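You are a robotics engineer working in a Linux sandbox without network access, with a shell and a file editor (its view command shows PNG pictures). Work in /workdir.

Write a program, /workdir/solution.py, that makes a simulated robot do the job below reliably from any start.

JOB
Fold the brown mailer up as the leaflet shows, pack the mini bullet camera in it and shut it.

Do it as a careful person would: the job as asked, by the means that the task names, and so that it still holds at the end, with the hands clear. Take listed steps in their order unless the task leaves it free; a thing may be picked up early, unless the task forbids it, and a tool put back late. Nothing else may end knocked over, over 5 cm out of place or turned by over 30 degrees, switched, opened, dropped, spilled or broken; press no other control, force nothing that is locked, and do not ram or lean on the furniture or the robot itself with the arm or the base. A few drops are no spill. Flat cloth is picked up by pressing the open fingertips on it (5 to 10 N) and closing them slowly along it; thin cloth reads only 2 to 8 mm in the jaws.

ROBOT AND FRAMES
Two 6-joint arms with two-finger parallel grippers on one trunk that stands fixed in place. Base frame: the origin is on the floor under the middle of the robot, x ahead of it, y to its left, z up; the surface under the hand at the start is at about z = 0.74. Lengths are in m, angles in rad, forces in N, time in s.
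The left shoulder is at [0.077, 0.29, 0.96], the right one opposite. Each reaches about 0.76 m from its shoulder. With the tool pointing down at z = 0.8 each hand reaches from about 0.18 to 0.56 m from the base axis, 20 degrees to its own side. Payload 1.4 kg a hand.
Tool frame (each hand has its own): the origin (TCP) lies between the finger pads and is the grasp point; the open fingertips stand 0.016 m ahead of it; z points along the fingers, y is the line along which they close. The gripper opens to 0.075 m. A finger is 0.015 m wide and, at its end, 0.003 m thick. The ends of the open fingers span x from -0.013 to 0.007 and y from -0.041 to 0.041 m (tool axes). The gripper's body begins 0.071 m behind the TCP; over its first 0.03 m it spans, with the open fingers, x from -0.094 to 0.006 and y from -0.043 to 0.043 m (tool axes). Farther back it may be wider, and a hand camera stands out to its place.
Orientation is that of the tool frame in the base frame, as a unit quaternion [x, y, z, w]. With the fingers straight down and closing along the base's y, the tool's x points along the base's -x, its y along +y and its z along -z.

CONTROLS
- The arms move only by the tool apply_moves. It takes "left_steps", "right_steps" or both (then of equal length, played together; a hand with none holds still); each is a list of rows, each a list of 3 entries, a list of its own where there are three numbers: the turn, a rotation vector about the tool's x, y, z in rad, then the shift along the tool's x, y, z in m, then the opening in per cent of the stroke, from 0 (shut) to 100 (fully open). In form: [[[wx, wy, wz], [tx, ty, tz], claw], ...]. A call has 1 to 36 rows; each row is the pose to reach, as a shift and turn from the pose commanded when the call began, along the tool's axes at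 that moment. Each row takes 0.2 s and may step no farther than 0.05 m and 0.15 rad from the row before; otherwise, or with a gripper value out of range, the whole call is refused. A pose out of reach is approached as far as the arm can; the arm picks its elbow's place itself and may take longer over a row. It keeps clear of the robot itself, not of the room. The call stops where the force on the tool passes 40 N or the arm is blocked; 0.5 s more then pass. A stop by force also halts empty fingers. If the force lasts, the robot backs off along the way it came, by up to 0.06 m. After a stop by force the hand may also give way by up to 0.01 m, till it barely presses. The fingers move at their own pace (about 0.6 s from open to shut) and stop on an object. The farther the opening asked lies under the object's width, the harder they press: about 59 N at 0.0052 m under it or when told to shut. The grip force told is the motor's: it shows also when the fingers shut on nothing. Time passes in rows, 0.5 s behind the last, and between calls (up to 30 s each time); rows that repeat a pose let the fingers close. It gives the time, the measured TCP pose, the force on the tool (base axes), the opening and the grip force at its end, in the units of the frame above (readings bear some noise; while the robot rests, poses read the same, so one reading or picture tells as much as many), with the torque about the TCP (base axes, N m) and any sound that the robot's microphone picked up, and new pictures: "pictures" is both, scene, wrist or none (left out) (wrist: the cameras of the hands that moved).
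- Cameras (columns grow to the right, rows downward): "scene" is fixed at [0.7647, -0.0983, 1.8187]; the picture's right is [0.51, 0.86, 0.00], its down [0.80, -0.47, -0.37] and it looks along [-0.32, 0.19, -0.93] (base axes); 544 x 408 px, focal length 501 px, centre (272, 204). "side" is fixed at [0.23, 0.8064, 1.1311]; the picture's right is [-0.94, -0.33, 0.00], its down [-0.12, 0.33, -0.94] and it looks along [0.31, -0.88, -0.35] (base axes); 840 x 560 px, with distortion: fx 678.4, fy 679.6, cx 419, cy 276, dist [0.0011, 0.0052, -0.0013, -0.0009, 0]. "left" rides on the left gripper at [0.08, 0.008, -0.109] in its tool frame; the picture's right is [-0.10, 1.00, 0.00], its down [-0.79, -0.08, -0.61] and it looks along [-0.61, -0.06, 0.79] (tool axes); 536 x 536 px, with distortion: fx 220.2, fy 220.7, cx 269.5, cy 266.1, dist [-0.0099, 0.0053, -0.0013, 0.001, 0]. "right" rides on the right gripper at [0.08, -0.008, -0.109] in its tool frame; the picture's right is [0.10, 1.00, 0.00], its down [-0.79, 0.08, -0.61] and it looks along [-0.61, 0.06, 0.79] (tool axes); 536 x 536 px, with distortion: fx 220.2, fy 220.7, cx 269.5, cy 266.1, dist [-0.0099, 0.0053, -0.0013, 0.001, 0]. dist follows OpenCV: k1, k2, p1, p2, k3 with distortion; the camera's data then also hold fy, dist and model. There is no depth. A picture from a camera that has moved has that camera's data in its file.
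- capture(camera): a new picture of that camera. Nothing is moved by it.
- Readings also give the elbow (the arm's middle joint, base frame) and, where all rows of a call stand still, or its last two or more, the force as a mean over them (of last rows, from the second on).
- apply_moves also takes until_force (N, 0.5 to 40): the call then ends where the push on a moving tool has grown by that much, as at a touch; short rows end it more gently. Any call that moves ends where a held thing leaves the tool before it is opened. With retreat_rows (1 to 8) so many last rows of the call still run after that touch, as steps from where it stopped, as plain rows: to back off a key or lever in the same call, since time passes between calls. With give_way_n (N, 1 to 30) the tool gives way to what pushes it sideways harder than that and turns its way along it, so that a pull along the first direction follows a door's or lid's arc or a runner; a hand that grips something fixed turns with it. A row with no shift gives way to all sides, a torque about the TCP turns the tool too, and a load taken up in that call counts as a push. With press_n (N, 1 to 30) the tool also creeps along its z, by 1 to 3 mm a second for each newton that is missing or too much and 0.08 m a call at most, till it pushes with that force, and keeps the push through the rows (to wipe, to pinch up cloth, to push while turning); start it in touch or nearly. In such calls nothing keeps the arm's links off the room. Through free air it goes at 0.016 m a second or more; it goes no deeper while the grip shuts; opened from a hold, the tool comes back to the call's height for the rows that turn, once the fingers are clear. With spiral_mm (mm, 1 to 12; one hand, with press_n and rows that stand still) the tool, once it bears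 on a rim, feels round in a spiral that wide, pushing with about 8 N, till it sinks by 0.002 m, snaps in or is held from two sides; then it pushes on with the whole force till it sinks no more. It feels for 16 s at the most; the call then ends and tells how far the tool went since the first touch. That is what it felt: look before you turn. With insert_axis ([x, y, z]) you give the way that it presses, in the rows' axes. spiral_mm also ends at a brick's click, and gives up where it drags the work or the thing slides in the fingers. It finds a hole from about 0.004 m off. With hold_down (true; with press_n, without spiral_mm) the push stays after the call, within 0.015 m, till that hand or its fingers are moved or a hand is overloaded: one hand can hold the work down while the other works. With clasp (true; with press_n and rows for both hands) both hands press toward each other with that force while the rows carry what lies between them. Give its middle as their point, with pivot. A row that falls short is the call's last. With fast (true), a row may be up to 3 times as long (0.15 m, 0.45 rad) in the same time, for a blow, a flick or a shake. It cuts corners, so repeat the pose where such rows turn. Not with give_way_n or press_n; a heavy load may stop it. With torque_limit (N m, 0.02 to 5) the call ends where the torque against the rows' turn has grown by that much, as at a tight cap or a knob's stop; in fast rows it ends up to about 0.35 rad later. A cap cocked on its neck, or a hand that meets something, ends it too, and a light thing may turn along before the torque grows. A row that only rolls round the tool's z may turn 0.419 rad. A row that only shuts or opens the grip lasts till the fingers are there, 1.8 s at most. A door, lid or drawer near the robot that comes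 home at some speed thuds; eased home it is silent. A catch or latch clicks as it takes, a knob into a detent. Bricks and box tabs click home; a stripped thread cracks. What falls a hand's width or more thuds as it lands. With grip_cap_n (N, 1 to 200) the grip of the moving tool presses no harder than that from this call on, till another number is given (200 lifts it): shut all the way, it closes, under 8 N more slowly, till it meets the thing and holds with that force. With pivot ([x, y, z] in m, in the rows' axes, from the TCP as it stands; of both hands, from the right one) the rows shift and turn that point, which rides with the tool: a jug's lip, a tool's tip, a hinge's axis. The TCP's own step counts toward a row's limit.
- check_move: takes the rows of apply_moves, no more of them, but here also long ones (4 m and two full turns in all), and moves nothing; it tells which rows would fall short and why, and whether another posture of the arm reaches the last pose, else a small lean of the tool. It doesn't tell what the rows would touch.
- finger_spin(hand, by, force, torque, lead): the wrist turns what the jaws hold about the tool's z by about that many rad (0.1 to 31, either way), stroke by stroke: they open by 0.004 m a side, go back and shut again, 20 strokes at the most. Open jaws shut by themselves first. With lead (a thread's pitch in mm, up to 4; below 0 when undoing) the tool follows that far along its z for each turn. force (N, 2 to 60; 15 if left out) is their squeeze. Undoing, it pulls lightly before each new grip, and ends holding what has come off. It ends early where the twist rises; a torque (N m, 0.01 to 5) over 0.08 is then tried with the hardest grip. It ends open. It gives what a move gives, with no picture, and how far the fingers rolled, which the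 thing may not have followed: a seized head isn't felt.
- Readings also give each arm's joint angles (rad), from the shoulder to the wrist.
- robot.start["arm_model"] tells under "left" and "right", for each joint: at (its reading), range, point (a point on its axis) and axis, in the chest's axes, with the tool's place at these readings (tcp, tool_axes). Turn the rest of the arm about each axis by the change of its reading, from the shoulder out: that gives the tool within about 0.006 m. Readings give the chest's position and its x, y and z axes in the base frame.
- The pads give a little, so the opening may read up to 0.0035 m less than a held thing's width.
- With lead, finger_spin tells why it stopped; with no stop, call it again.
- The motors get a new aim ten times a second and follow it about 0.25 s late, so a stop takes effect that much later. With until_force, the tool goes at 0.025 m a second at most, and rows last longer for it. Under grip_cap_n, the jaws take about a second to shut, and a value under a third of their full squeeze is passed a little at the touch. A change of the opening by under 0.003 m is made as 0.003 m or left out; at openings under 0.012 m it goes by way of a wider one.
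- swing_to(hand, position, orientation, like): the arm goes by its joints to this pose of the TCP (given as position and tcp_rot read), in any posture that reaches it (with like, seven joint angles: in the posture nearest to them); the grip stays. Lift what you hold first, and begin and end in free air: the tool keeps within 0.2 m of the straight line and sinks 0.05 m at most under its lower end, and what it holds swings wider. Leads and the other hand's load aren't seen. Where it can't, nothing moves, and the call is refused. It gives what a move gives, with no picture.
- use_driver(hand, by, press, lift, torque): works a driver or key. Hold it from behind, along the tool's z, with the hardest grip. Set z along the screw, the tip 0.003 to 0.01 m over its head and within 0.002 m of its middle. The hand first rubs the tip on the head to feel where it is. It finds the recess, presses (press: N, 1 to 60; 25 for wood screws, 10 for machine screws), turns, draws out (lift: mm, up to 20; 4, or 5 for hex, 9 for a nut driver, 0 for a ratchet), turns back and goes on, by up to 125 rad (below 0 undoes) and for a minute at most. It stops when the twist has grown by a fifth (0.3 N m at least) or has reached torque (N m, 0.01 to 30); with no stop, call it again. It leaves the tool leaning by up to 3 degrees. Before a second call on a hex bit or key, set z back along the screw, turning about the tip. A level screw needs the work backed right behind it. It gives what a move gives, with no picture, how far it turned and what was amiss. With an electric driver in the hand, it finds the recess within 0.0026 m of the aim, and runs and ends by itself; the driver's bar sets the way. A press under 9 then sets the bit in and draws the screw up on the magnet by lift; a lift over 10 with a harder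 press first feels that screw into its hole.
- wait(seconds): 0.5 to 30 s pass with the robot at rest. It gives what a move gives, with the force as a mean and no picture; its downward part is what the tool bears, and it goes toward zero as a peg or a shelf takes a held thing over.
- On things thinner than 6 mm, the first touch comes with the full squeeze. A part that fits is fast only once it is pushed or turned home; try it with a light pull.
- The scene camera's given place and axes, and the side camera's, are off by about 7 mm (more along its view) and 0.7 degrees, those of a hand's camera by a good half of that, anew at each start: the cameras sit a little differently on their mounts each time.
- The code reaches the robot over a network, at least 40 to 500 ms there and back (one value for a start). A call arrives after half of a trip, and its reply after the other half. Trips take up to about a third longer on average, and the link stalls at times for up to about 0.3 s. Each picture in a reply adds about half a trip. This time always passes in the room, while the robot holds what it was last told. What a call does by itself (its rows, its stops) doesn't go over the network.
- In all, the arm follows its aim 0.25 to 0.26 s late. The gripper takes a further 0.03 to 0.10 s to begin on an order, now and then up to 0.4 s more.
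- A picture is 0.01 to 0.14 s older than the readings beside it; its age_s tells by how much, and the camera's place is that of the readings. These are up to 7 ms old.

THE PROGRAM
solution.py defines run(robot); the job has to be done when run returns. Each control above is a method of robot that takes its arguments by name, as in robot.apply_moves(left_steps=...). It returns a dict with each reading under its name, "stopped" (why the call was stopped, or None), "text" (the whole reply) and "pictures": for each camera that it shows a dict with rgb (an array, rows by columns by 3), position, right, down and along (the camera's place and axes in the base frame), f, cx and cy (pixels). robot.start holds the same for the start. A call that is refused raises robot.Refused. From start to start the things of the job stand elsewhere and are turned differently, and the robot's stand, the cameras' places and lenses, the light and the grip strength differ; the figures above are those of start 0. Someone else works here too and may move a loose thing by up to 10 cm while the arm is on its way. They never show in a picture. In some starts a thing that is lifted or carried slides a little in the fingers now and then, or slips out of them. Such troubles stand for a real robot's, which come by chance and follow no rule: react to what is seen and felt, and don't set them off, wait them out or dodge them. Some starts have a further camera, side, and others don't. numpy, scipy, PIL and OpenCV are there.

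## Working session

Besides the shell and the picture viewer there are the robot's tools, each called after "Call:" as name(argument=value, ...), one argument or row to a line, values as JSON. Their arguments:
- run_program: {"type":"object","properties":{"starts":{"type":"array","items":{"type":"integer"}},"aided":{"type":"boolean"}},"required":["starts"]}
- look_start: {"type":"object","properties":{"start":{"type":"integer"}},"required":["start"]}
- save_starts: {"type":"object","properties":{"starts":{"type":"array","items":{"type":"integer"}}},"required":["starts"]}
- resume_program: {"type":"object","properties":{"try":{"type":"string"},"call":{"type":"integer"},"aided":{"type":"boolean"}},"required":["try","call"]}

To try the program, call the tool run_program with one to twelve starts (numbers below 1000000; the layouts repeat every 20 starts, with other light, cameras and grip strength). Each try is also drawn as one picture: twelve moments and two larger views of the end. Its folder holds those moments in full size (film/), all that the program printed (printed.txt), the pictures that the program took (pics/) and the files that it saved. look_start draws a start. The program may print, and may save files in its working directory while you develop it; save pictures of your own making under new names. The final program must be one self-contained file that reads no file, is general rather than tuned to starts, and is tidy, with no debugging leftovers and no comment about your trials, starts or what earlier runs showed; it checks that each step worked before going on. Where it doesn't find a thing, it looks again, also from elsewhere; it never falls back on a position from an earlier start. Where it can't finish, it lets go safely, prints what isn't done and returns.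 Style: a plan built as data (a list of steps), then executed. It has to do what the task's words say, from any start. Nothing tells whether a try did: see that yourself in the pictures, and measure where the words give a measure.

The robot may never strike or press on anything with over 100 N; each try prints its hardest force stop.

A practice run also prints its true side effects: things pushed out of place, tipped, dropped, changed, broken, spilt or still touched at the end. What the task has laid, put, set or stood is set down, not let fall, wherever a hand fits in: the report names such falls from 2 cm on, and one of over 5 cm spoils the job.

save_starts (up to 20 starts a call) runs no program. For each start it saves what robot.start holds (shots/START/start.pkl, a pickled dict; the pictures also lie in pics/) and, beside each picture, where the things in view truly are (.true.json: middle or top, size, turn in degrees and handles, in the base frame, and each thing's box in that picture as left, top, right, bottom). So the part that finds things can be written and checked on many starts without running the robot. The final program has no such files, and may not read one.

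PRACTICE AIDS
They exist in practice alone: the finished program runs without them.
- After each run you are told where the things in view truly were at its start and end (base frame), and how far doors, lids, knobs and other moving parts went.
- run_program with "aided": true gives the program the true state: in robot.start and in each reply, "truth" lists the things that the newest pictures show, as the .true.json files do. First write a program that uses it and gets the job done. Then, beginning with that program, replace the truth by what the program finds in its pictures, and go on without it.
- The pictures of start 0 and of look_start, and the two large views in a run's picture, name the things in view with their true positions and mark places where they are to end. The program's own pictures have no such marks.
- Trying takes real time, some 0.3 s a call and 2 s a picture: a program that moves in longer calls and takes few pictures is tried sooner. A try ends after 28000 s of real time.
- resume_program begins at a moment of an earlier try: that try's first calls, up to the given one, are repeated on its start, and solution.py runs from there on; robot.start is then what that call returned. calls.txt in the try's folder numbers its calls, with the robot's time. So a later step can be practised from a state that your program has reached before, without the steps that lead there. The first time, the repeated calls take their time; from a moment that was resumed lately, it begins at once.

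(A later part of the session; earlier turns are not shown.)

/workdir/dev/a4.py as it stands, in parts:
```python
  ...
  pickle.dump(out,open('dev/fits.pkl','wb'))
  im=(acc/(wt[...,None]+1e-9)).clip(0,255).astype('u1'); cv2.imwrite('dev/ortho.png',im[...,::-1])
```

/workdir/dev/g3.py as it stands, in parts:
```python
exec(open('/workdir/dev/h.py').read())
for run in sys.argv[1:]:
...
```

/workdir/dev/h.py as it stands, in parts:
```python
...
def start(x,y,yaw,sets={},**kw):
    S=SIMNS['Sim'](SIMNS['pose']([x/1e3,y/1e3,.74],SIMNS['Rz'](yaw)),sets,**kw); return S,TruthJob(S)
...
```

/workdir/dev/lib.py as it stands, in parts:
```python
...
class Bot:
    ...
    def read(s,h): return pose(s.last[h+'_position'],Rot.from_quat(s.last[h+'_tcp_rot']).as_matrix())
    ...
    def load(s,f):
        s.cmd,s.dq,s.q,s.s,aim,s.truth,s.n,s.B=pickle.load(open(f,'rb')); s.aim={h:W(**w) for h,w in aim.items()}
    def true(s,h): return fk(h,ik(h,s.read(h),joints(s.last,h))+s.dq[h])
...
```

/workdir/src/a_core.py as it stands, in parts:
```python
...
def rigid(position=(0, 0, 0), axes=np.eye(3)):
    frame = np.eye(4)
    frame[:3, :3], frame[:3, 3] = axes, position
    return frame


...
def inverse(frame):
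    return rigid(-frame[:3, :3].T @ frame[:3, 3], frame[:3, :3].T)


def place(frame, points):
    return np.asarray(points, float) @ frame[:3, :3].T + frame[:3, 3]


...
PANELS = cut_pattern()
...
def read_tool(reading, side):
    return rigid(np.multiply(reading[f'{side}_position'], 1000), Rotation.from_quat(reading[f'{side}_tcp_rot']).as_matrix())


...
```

View /workdir/dev/m.png

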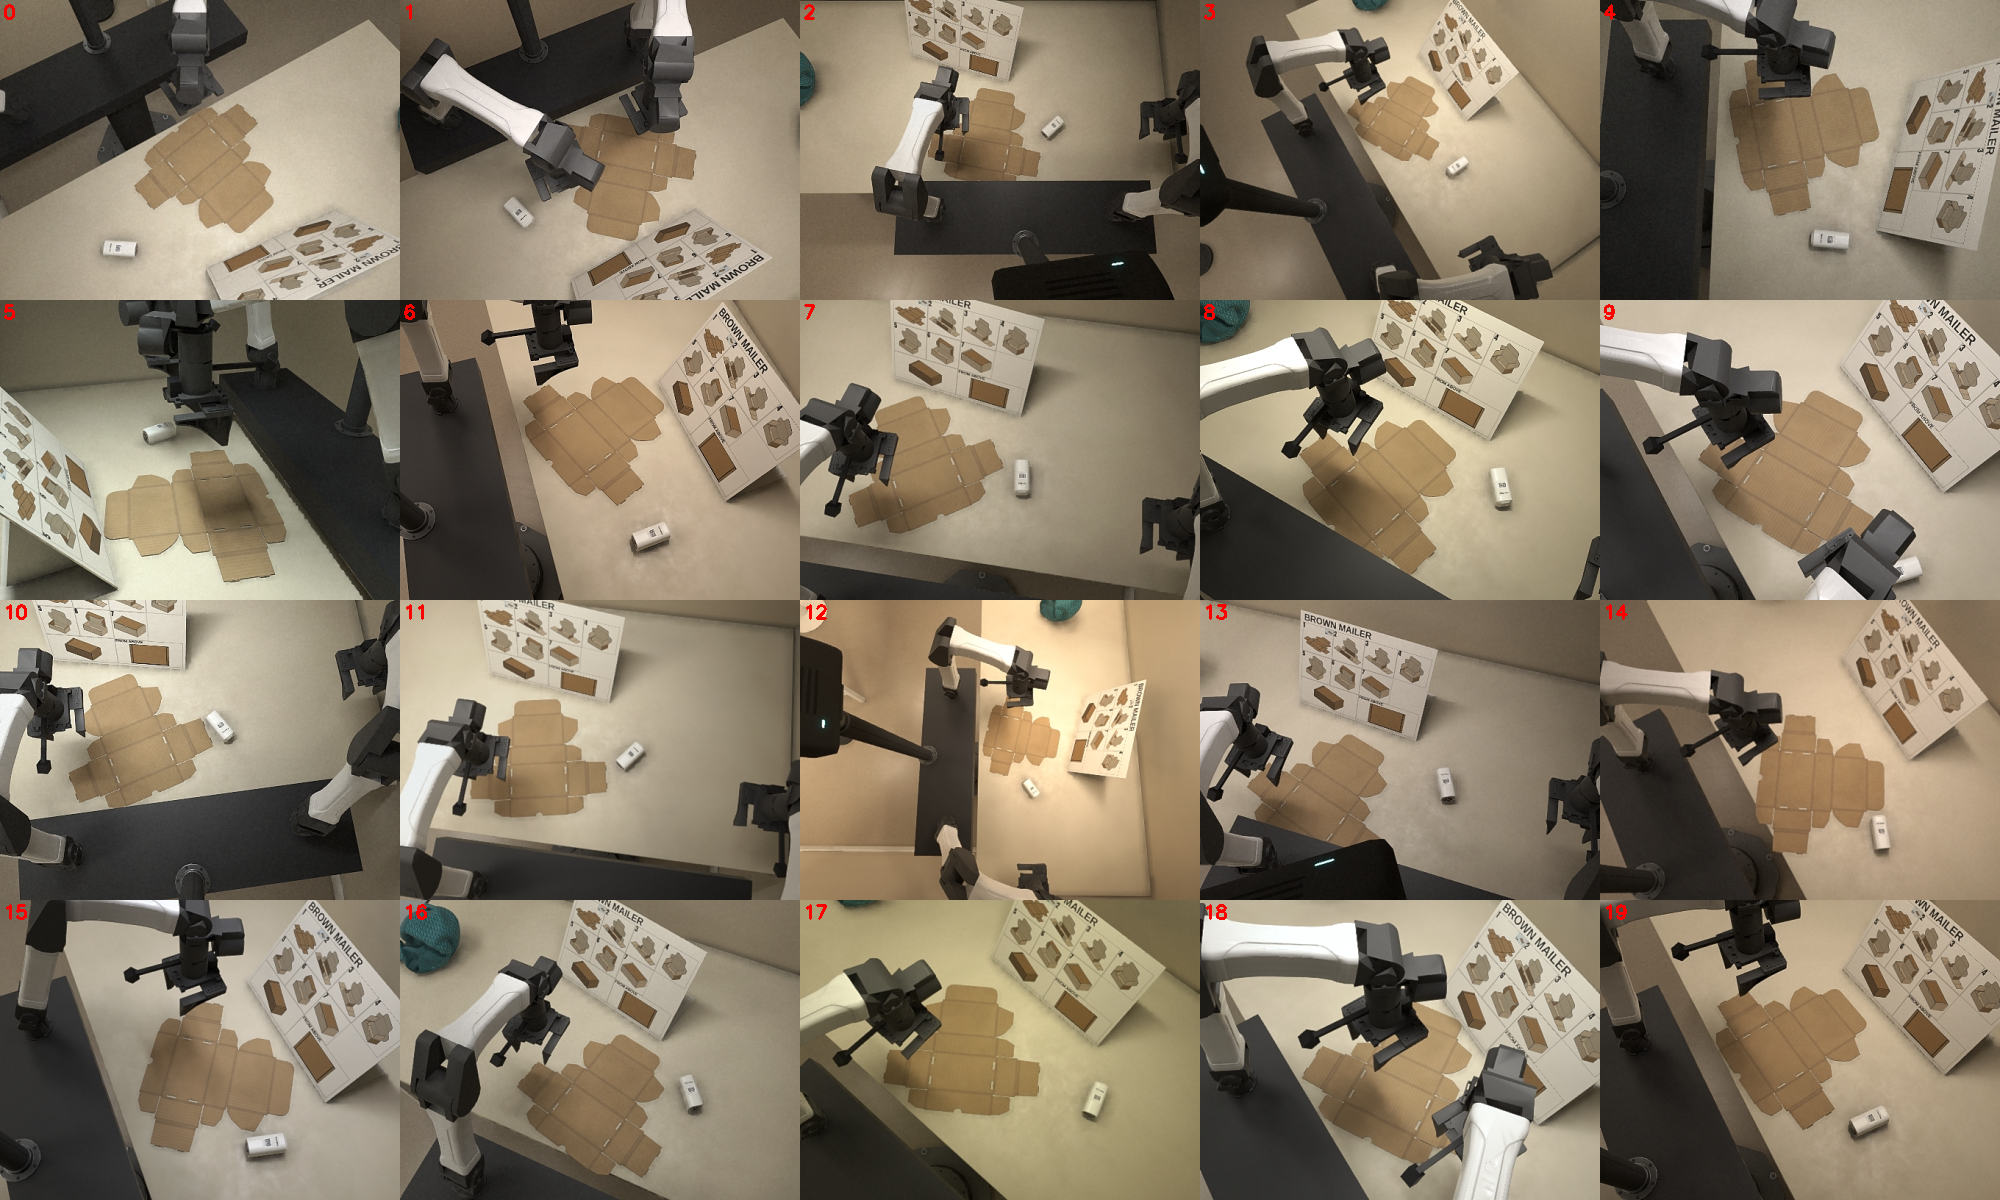

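```bash
cd /workdir && cat > /tmp/t.py <<'EOF'
exec(open('/workdir/dev/h.py').read())
im=cv2.imread('dev/ortho.png'); print(im.shape)
im=np.clip((im.astype(float)-60)*1.7,0,255).astype('u1')
Z=1.6
big=cv2.resize(im,None,fx=Z,fy=Z,interpolation=cv2.INTER_CUBIC)
px=lambda P:((np.c_[(230-P[:,1])*3,(280-P[:,0])*3]+.5)*Z-.5)
for n,p in PANELS.items():
    for q in px(p.outline): cv2.circle(big,tuple(np.round(q).astype(int)),3,(255,0,0),1)
for u in range(-120,281,20): cv2.putText(big,str(u),(0,int(px(np.array([[u,0.]]))[0,1])+4),0,.4,(0,0,255)); cv2.line(big,(35,int(px(np.array([[u,0.]]))[0,1])),(45,int(px(np.array([[u,0.]]))[0,1])),(0,0,255))
cv2.imwrite('dev/m.png',big[:,:1250])
import json
for s in range(20):
    T=json.load(open(f'shots/{s}/pics/000_scene.true.json'))['things']
    print(s,[(t['name'],t.get('centre'),t.get('size'),t.get('yaw')) for t in T if 'mailer' not in t['name'] and 'camera' not in t['name']],end='; ')
EOF
python3 /tmp/t.py
```

```text
(1201, 1381, 3)
0 []; 1 []; 2 []; 3 []; 4 []; 5 []; 6 []; 7 []; 8 []; 9 []; 10 []; 11 []; 12 []; 13 []; 14 []; 15 []; 16 []; 17 []; 18 []; 19 []; 
```

View /workdir/dev/m.png

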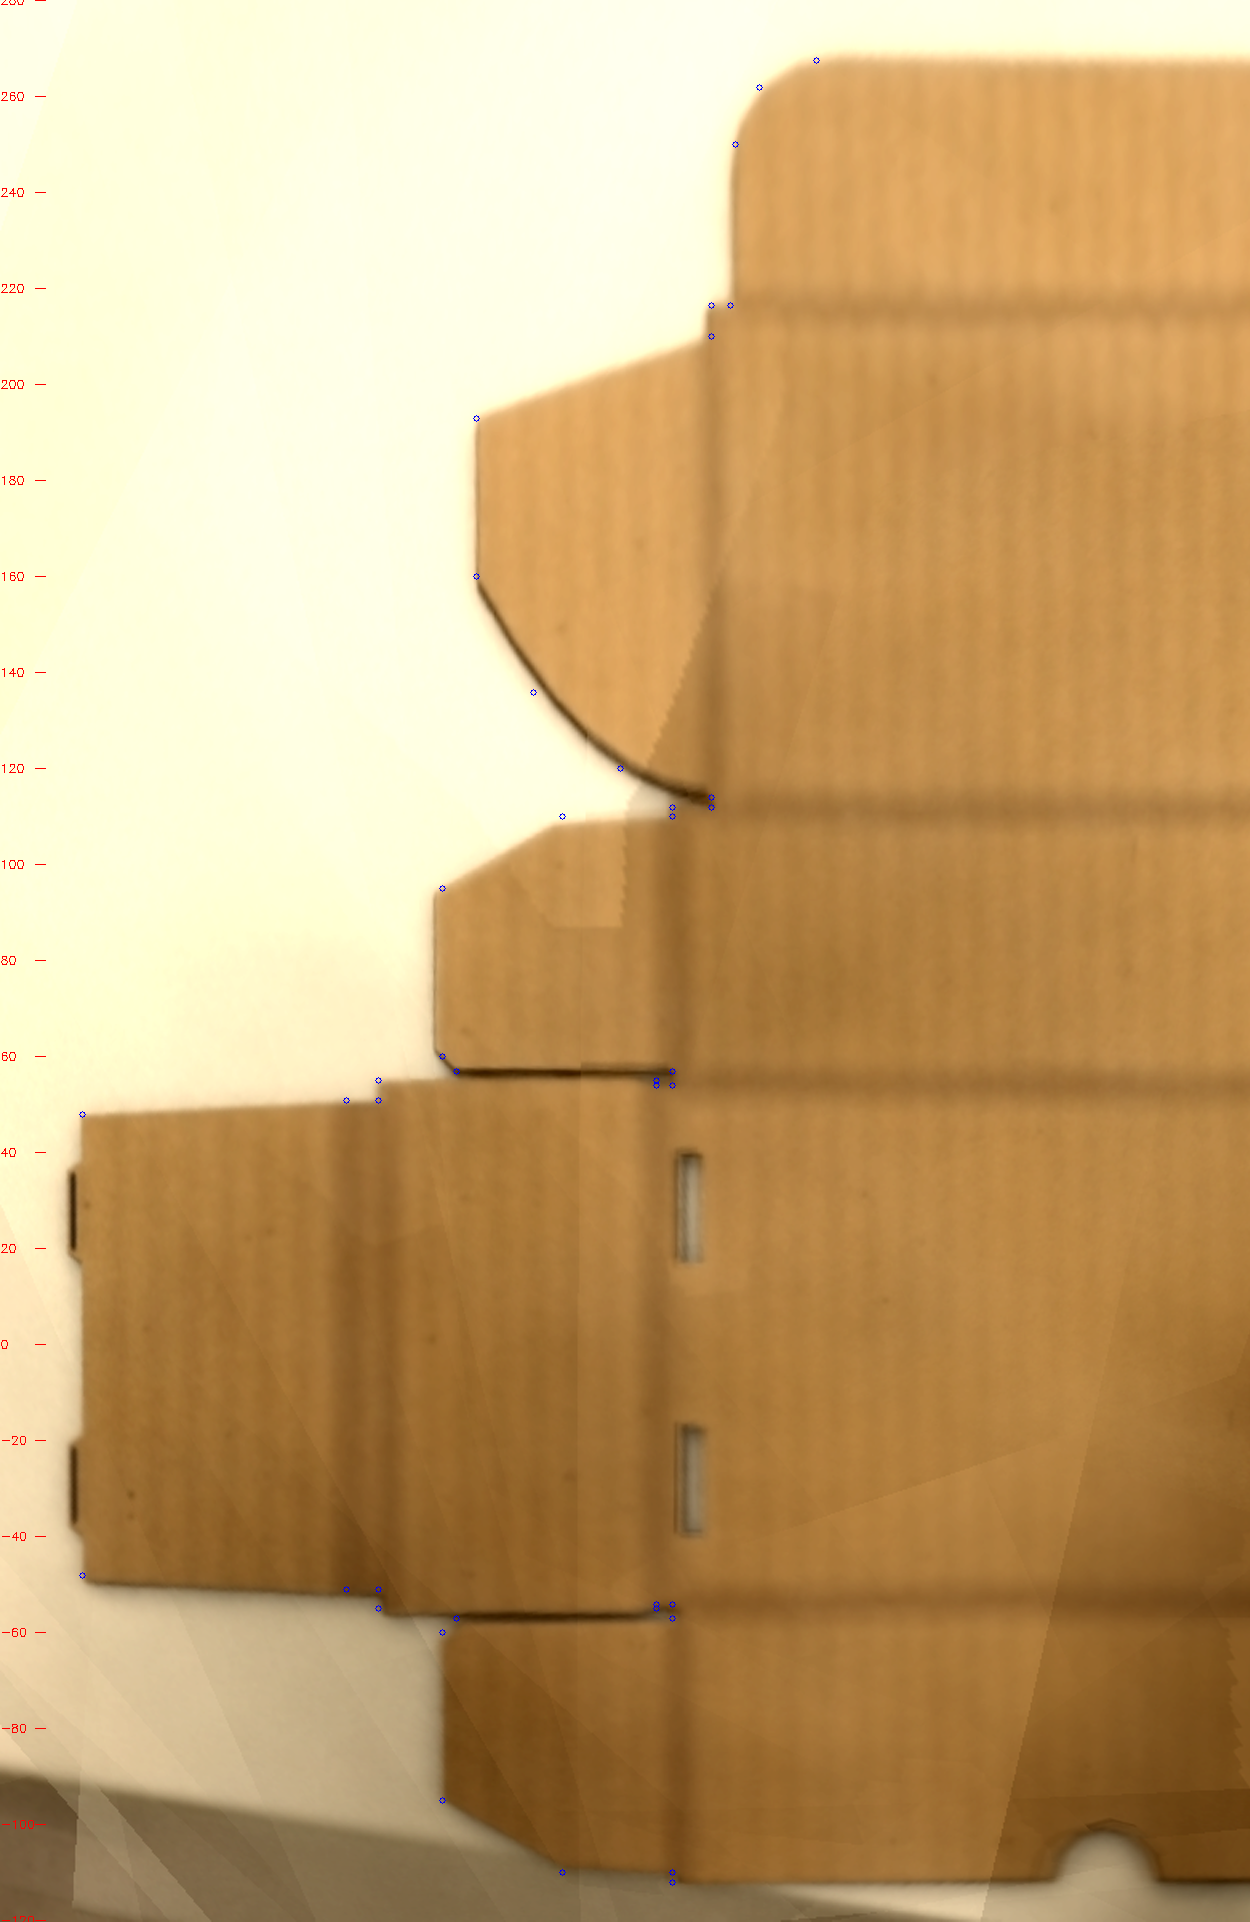

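```bash
cd /workdir && python3 - <<'EOF'
import cv2,numpy as np,glob,json
O=[cv2.imread(f'shots/{s}/pics/000_{h}.png') for s,h in((0,'left'),(5,'right'),(13,'left'))]
top=np.hstack(O)
C=[]
for s in range(0,20):
    im=cv2.imread(f'shots/{s}/pics/000_left.png')[230:330,190:390]; C.append(cv2.resize(im,(321,160),interpolation=cv2.INTER_CUBIC))
bot=np.vstack([np.hstack(C[i:i+5]) for i in range(0,10,5)])
cv2.imwrite('dev/m.png',np.vstack([top[:,:1605],bot]))
for s in range(20):
    T=json.load(open(f'shots/{s}/pics/000_scene.true.json'))['things']; j=json.load(open(f'shots/{s}/pics/000_left.json')); 
    print(s,[t.get('size') for t in T if t['name'] in('brown mailer','mini bullet camera')],j['f'],j['dist'][:2],'side' if glob.glob(f'shots/{s}/pics/*side.png') else '')
EOF
```

```text
0 [[0.186, 0.108, 0.003], [0.042, 0.092, 0.042]] 220.2 [-0.0099, 0.0053] side
1 [[0.186, 0.108, 0.003], [0.042, 0.092, 0.042]] 220.2 [-0.0099, 0.0053] side
2 [[0.186, 0.108, 0.003], [0.042, 0.092, 0.042]] 220.2 [-0.0099, 0.0053] side
3 [[0.186, 0.108, 0.003], [0.042, 0.092, 0.042]] 220.2 [-0.0099, 0.0053] side
4 [[0.186, 0.108, 0.003], [0.042, 0.092, 0.042]] 220.2 [-0.0099, 0.0053] side
5 [[0.186, 0.108, 0.003], [0.042, 0.092, 0.042]] 220.2 [-0.0099, 0.0053] side
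6 [[0.186, 0.108, 0.003], [0.042, 0.092, 0.042]] 220.2 [-0.0099, 0.0053] side
7 [[0.186, 0.108, 0.003], [0.042, 0.092, 0.042]] 220.2 [-0.0099, 0.0053] side
8 [[0.186, 0.108, 0.003], [0.042, 0.092, 0.042]] 220.2 [-0.0099, 0.0053] side
9 [[0.186, 0.108, 0.003], [0.042, 0.092, 0.042]] 220.2 [-0.0099, 0.0053] side
10 [[0.186, 0.108, 0.003], [0.042, 0.092, 0.042]] 220.2 [-0.0099, 0.0053] side
11 [[0.186, 0.108, 0.003], [0.042, 0.092, 0.042]] 220.2 [-0.0099, 0.0053] side
12 [[0.186, 0.108, 0.003], [0.042, 0.092, 0.042]] 220.2 [-0.0099, 0.0053] side
13 [[0.186, 0.108, 0.003], [0.042, 0.092, 0.042]] 220.2 [-0.0099, 0.0053] side
14 [[0.186, 0.108, 0.003], [0.042, 0.092, 0.042]] 220.2 [-0.0099, 0.0053] side
15 [[0.186, 0.108, 0.003], [0.042, 0.092, 0.042]] 220.2 [-0.0099, 0.0053] side
16 [[0.186, 0.108, 0.003], [0.042, 0.092, 0.042]] 220.2 [-0.0099, 0.0053] side
17 [[0.186, 0.108, 0.003], [0.042, 0.092, 0.042]] 220.2 [-0.0099, 0.0053] side
18 [[0.186, 0.108, 0.003], [0.042, 0.092, 0.042]] 220.2 [-0.0099, 0.0053] side
19 [[0.186, 0.108, 0.003], [0.042, 0.092, 0.042]] 220.2 [-0.0099, 0.0053] side
```

View /workdir/dev/m.png

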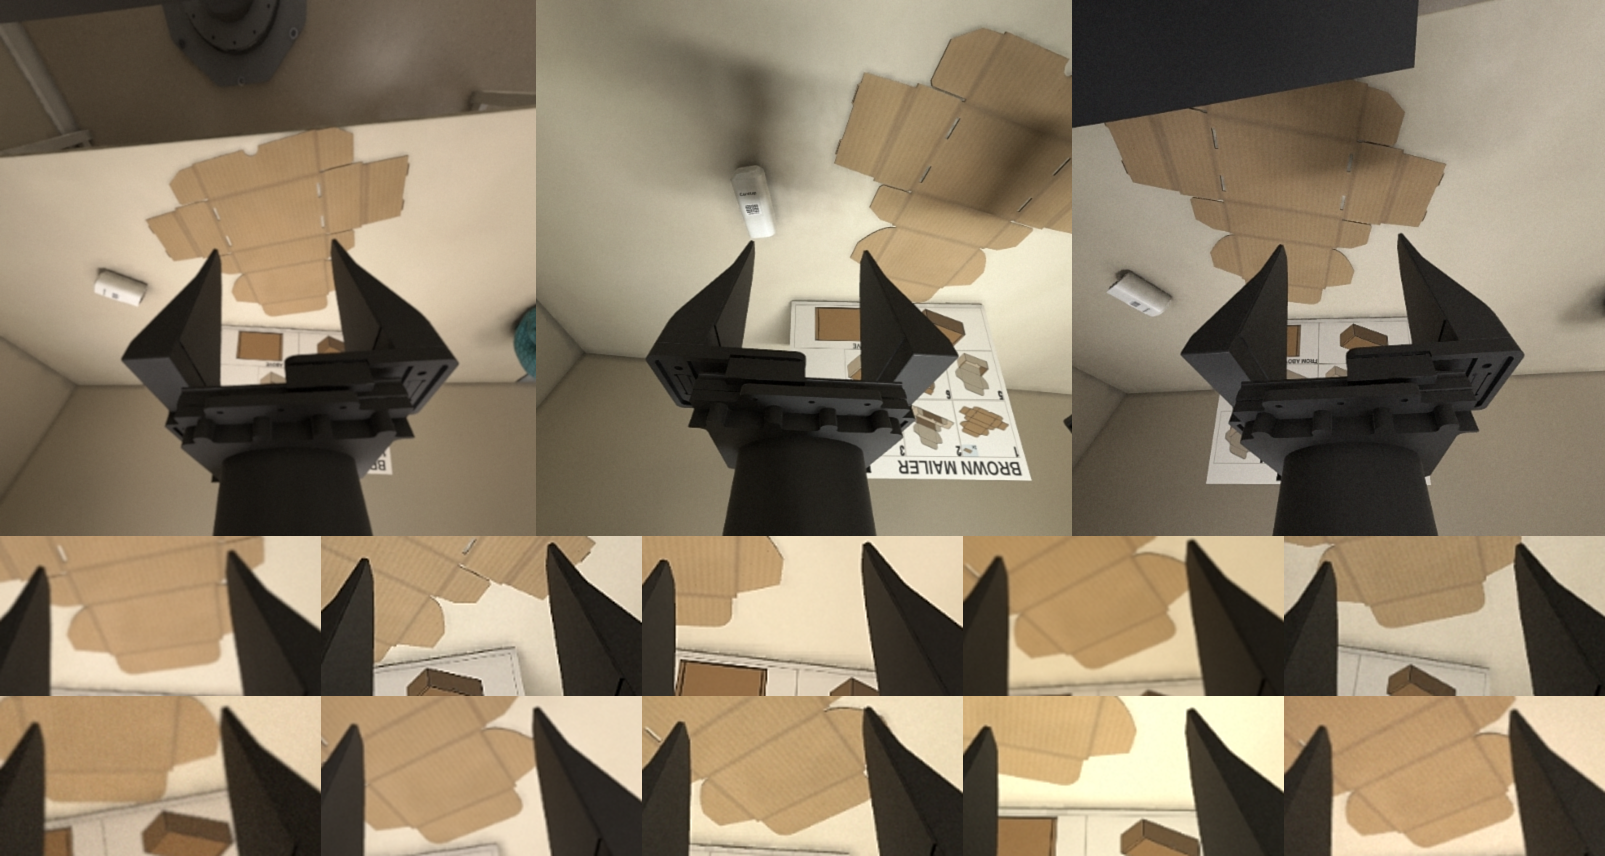

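```bash
cd /workdir && cat > /tmp/t.py <<'EOF'
exec(open('/workdir/dev/h.py').read())
import json
R={'left':[],'right':[]}
for s in range(20):
    st=pickle.load(open(f'shots/{s}/start.pkl','rb')); line=''
    for h in ('left','right','scene'):
        p=st['pictures'][h]; K=np.array([[p['f'],0,p['cx']],[0,p.get('fy',p['f']),p['cy']],[0,0,1]]); rgb=cv2.undistort(p['rgb'],K,np.array(p.get('dist',np.zeros(5)))).astype('f4')
        C=rigid(p['position']*1000,np.c_[p['right'],p['down'],p['along']]); lum=rgb.mean(2)
        pr=lambda P,F:(lambda q:q[...,:2]/q[...,2:]*[K[0,0],K[1,1]]+K[:2,2])(place(inverse(F),P))
        if h!='scene':
            M=inverse(read_tool(st,h))@C; o=[]
            for sg in(-1,1):
                c=pr(np.array([5,sg*39,16.]),M); Z=4; pat=cv2.warpAffine(lum,np.array([[Z,0,(16-c[0])*Z],[0,Z,(16-c[1])*Z]]),(32*Z,32*Z),flags=cv2.INTER_LINEAR)
                lo,hi=np.percentile(pat,(8,60)); m=pat<(lo+hi)/2; n,L=cv2.connectedComponents(m.astype('u1')); k=np.bincount(L[-1][L[-1]>0]).argmax(); ys,xs=np.nonzero(L==k); top=ys<ys.min()+2*Z
                q=c-16+np.array([xs[top].mean(),ys[top].mean()])/Z; d=M[:3,:3]@np.r_[(q-K[:2,2])/[K[0,0],K[1,1]],1]; o+=list((M[:3,3]+d*(15-M[2,3])/d[2])[:2])
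            R[h].append(o+[st[h+'_width']*1000])
        else:
            T={t['name']:t for t in json.load(open(f'shots/{s}/pics/000_scene.true.json'))['things']}
            f=cv2.GaussianBlur(rgb,(0,0),1.5)+8; ch=np.log(f[...,0]/f[...,2]); ll=f.mean(2)
            it=np.array(T['mini bullet camera']['centre'])*1000; b=np.array(T['brown mailer']['centre'])*1000
            def at(P,r,q):
                x,y=np.round(pr(P,C)).astype(int); return np.percentile(ch[y-r:y+r+1,x-r:x+r+1],q),np.percentile(ll[y-r:y+r+1,x-r:x+r+1],100-q if q<50 else 50)
            print(s,'table %.2f %.0f item %.2f %.0f card %.2f %.0f'%(*at(it+[0,-80,-21],4,50),*at(it+[0,0,10],8,20),*at(b+[60,-50,0],5,50)),'p20 %.2f'%np.percentile(ch[ll>np.percentile(ll,60)],30))
for h in R: A=np.array(R[h]); print(h,A.mean(0).round(1),A.std(0).round(1),np.median(A,0).round(1), 'span',(A[:,3]-A[:,1]).round(0))
EOF
python3 /tmp/t.py
```

```text
0 table 0.18 176 item 0.03 226 card 0.46 145 p20 0.16
1 table 0.21 150 item 0.08 192 card 0.48 134 p20 0.19
2 table 0.26 154 item 0.12 198 card 0.55 119 p20 0.24
3 table 0.25 188 item 0.12 230 card 0.54 152 p20 0.25
4 table 0.18 144 item 0.04 186 card 0.48 123 p20 0.16
5 table 0.09 174 item 0.01 216 card 0.42 133 p20 0.11
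6 table 0.28 160 item 0.13 205 card 0.54 139 p20 0.26
7 table 0.22 157 item 0.08 200 card 0.50 132 p20 0.21
8 table 0.26 174 item 0.10 227 card 0.55 136 p20 0.23Traceback (most recent call last):
  File "/tmp/t.py", line 23, in <module>
    print(s,'table %.2f %.0f item %.2f %.0f card %.2f %.0f'%(*at(it+[0,-80,-21],4,50),*at(it+[0,0,10],8,20),*at(b+[60,-50,0],5,50)),'p20 %.2f'%np.percentile(ch[ll>np.percentile(ll,60)],30))
                                                              ~~^^^^^^^^^^^^^^^^^^^^^
  File "/tmp/t.py", line 22, in at
    x,y=np.round(pr(P,C)).astype(int); return np.percentile(ch[y-r:y+r+1,x-r:x+r+1],q),np.percentile(ll[y-r:y+r+1,x-r:x+r+1],100-q if q<50 else 50)
                                              ~~~~~~~~~~~~~^^^^^^^^^^^^^^^^^^^^^^^^^^^
    return _quantile_unchecked(
        a, q, axis, out, overwrite_input, method, keepdims, weights)
    return _ureduce(a,
                    func=_quantile_ureduce_func,
    ...<5 lines>...
                    overwrite_input=overwrite_input,
                    method=method)
    r = func(a, **kwargs)
    result = _quantile(arr,
                       quantiles=q,
    ...<2 lines>...
                       out=out,
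                       weights=wgt)
    slices_having_nans = np.isnan(arr[-1, ...])
                                  ~~~^^^^^^^^^
IndexError: index -1 is out of bounds for axis 0 with size 0
```

```bash
cd /workdir && sed -i 's/x,y=np.round(pr(P,C)).astype(int);/x,y=np.clip(np.round(pr(P,C)).astype(int),10,[530,395]);/; s/^            print(s,.table/            if s>8: print(s,'"'"'table/' /tmp/t.py && python3 /tmp/t.py
```

```text
9 table 0.20 154 item 0.05 212 card 0.48 142 p20 0.13
10 table 0.16 190 item 0.02 235 card 0.43 157 p20 0.15
11 table 0.21 159 item 0.05 216 card 0.48 143 p20 0.18
12 table 0.37 191 item 0.14 242 card 0.65 170 p20 0.36
13 table 0.21 147 item 0.07 194 card 0.50 123 p20 0.19
14 table 0.30 161 item 0.17 214 card 0.60 135 p20 0.29
15 table 0.13 168 item -0.00 214 card 0.43 125 p20 0.12
16 table 0.20 144 item 0.06 187 card 0.49 118 p20 0.18
17 table 0.36 154 item 0.22 201 card 0.62 129 p20 0.33
18 table 0.10 180 item 0.03 241 card 0.48 152 p20 0.12
19 table 0.29 152 item 0.15 200 card 0.59 122 p20 0.28
left [  3.9 -39.6   4.1  40.3  75. ] [3.  3.  2.9 2.2 0.1] [  3.2 -39.7   3.3  40.3  75. ] span [80. 77. 84. 79. 80. 79. 77. 78. 86. 80. 82. 81. 76. 79. 78. 82. 80. 81. 80. 79.]
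right [  5.9 -40.    5.8  38.9  75. ] [2.4 2.4 2.5 2.4 0.1] [  6.  -39.6   5.9  38.8  75. ] span [75. 77. 80. 76. 76. 76. 84. 81. 83. 85. 81. 77. 80. 78. 79. 81. 80. 75. 79. 78.]
```

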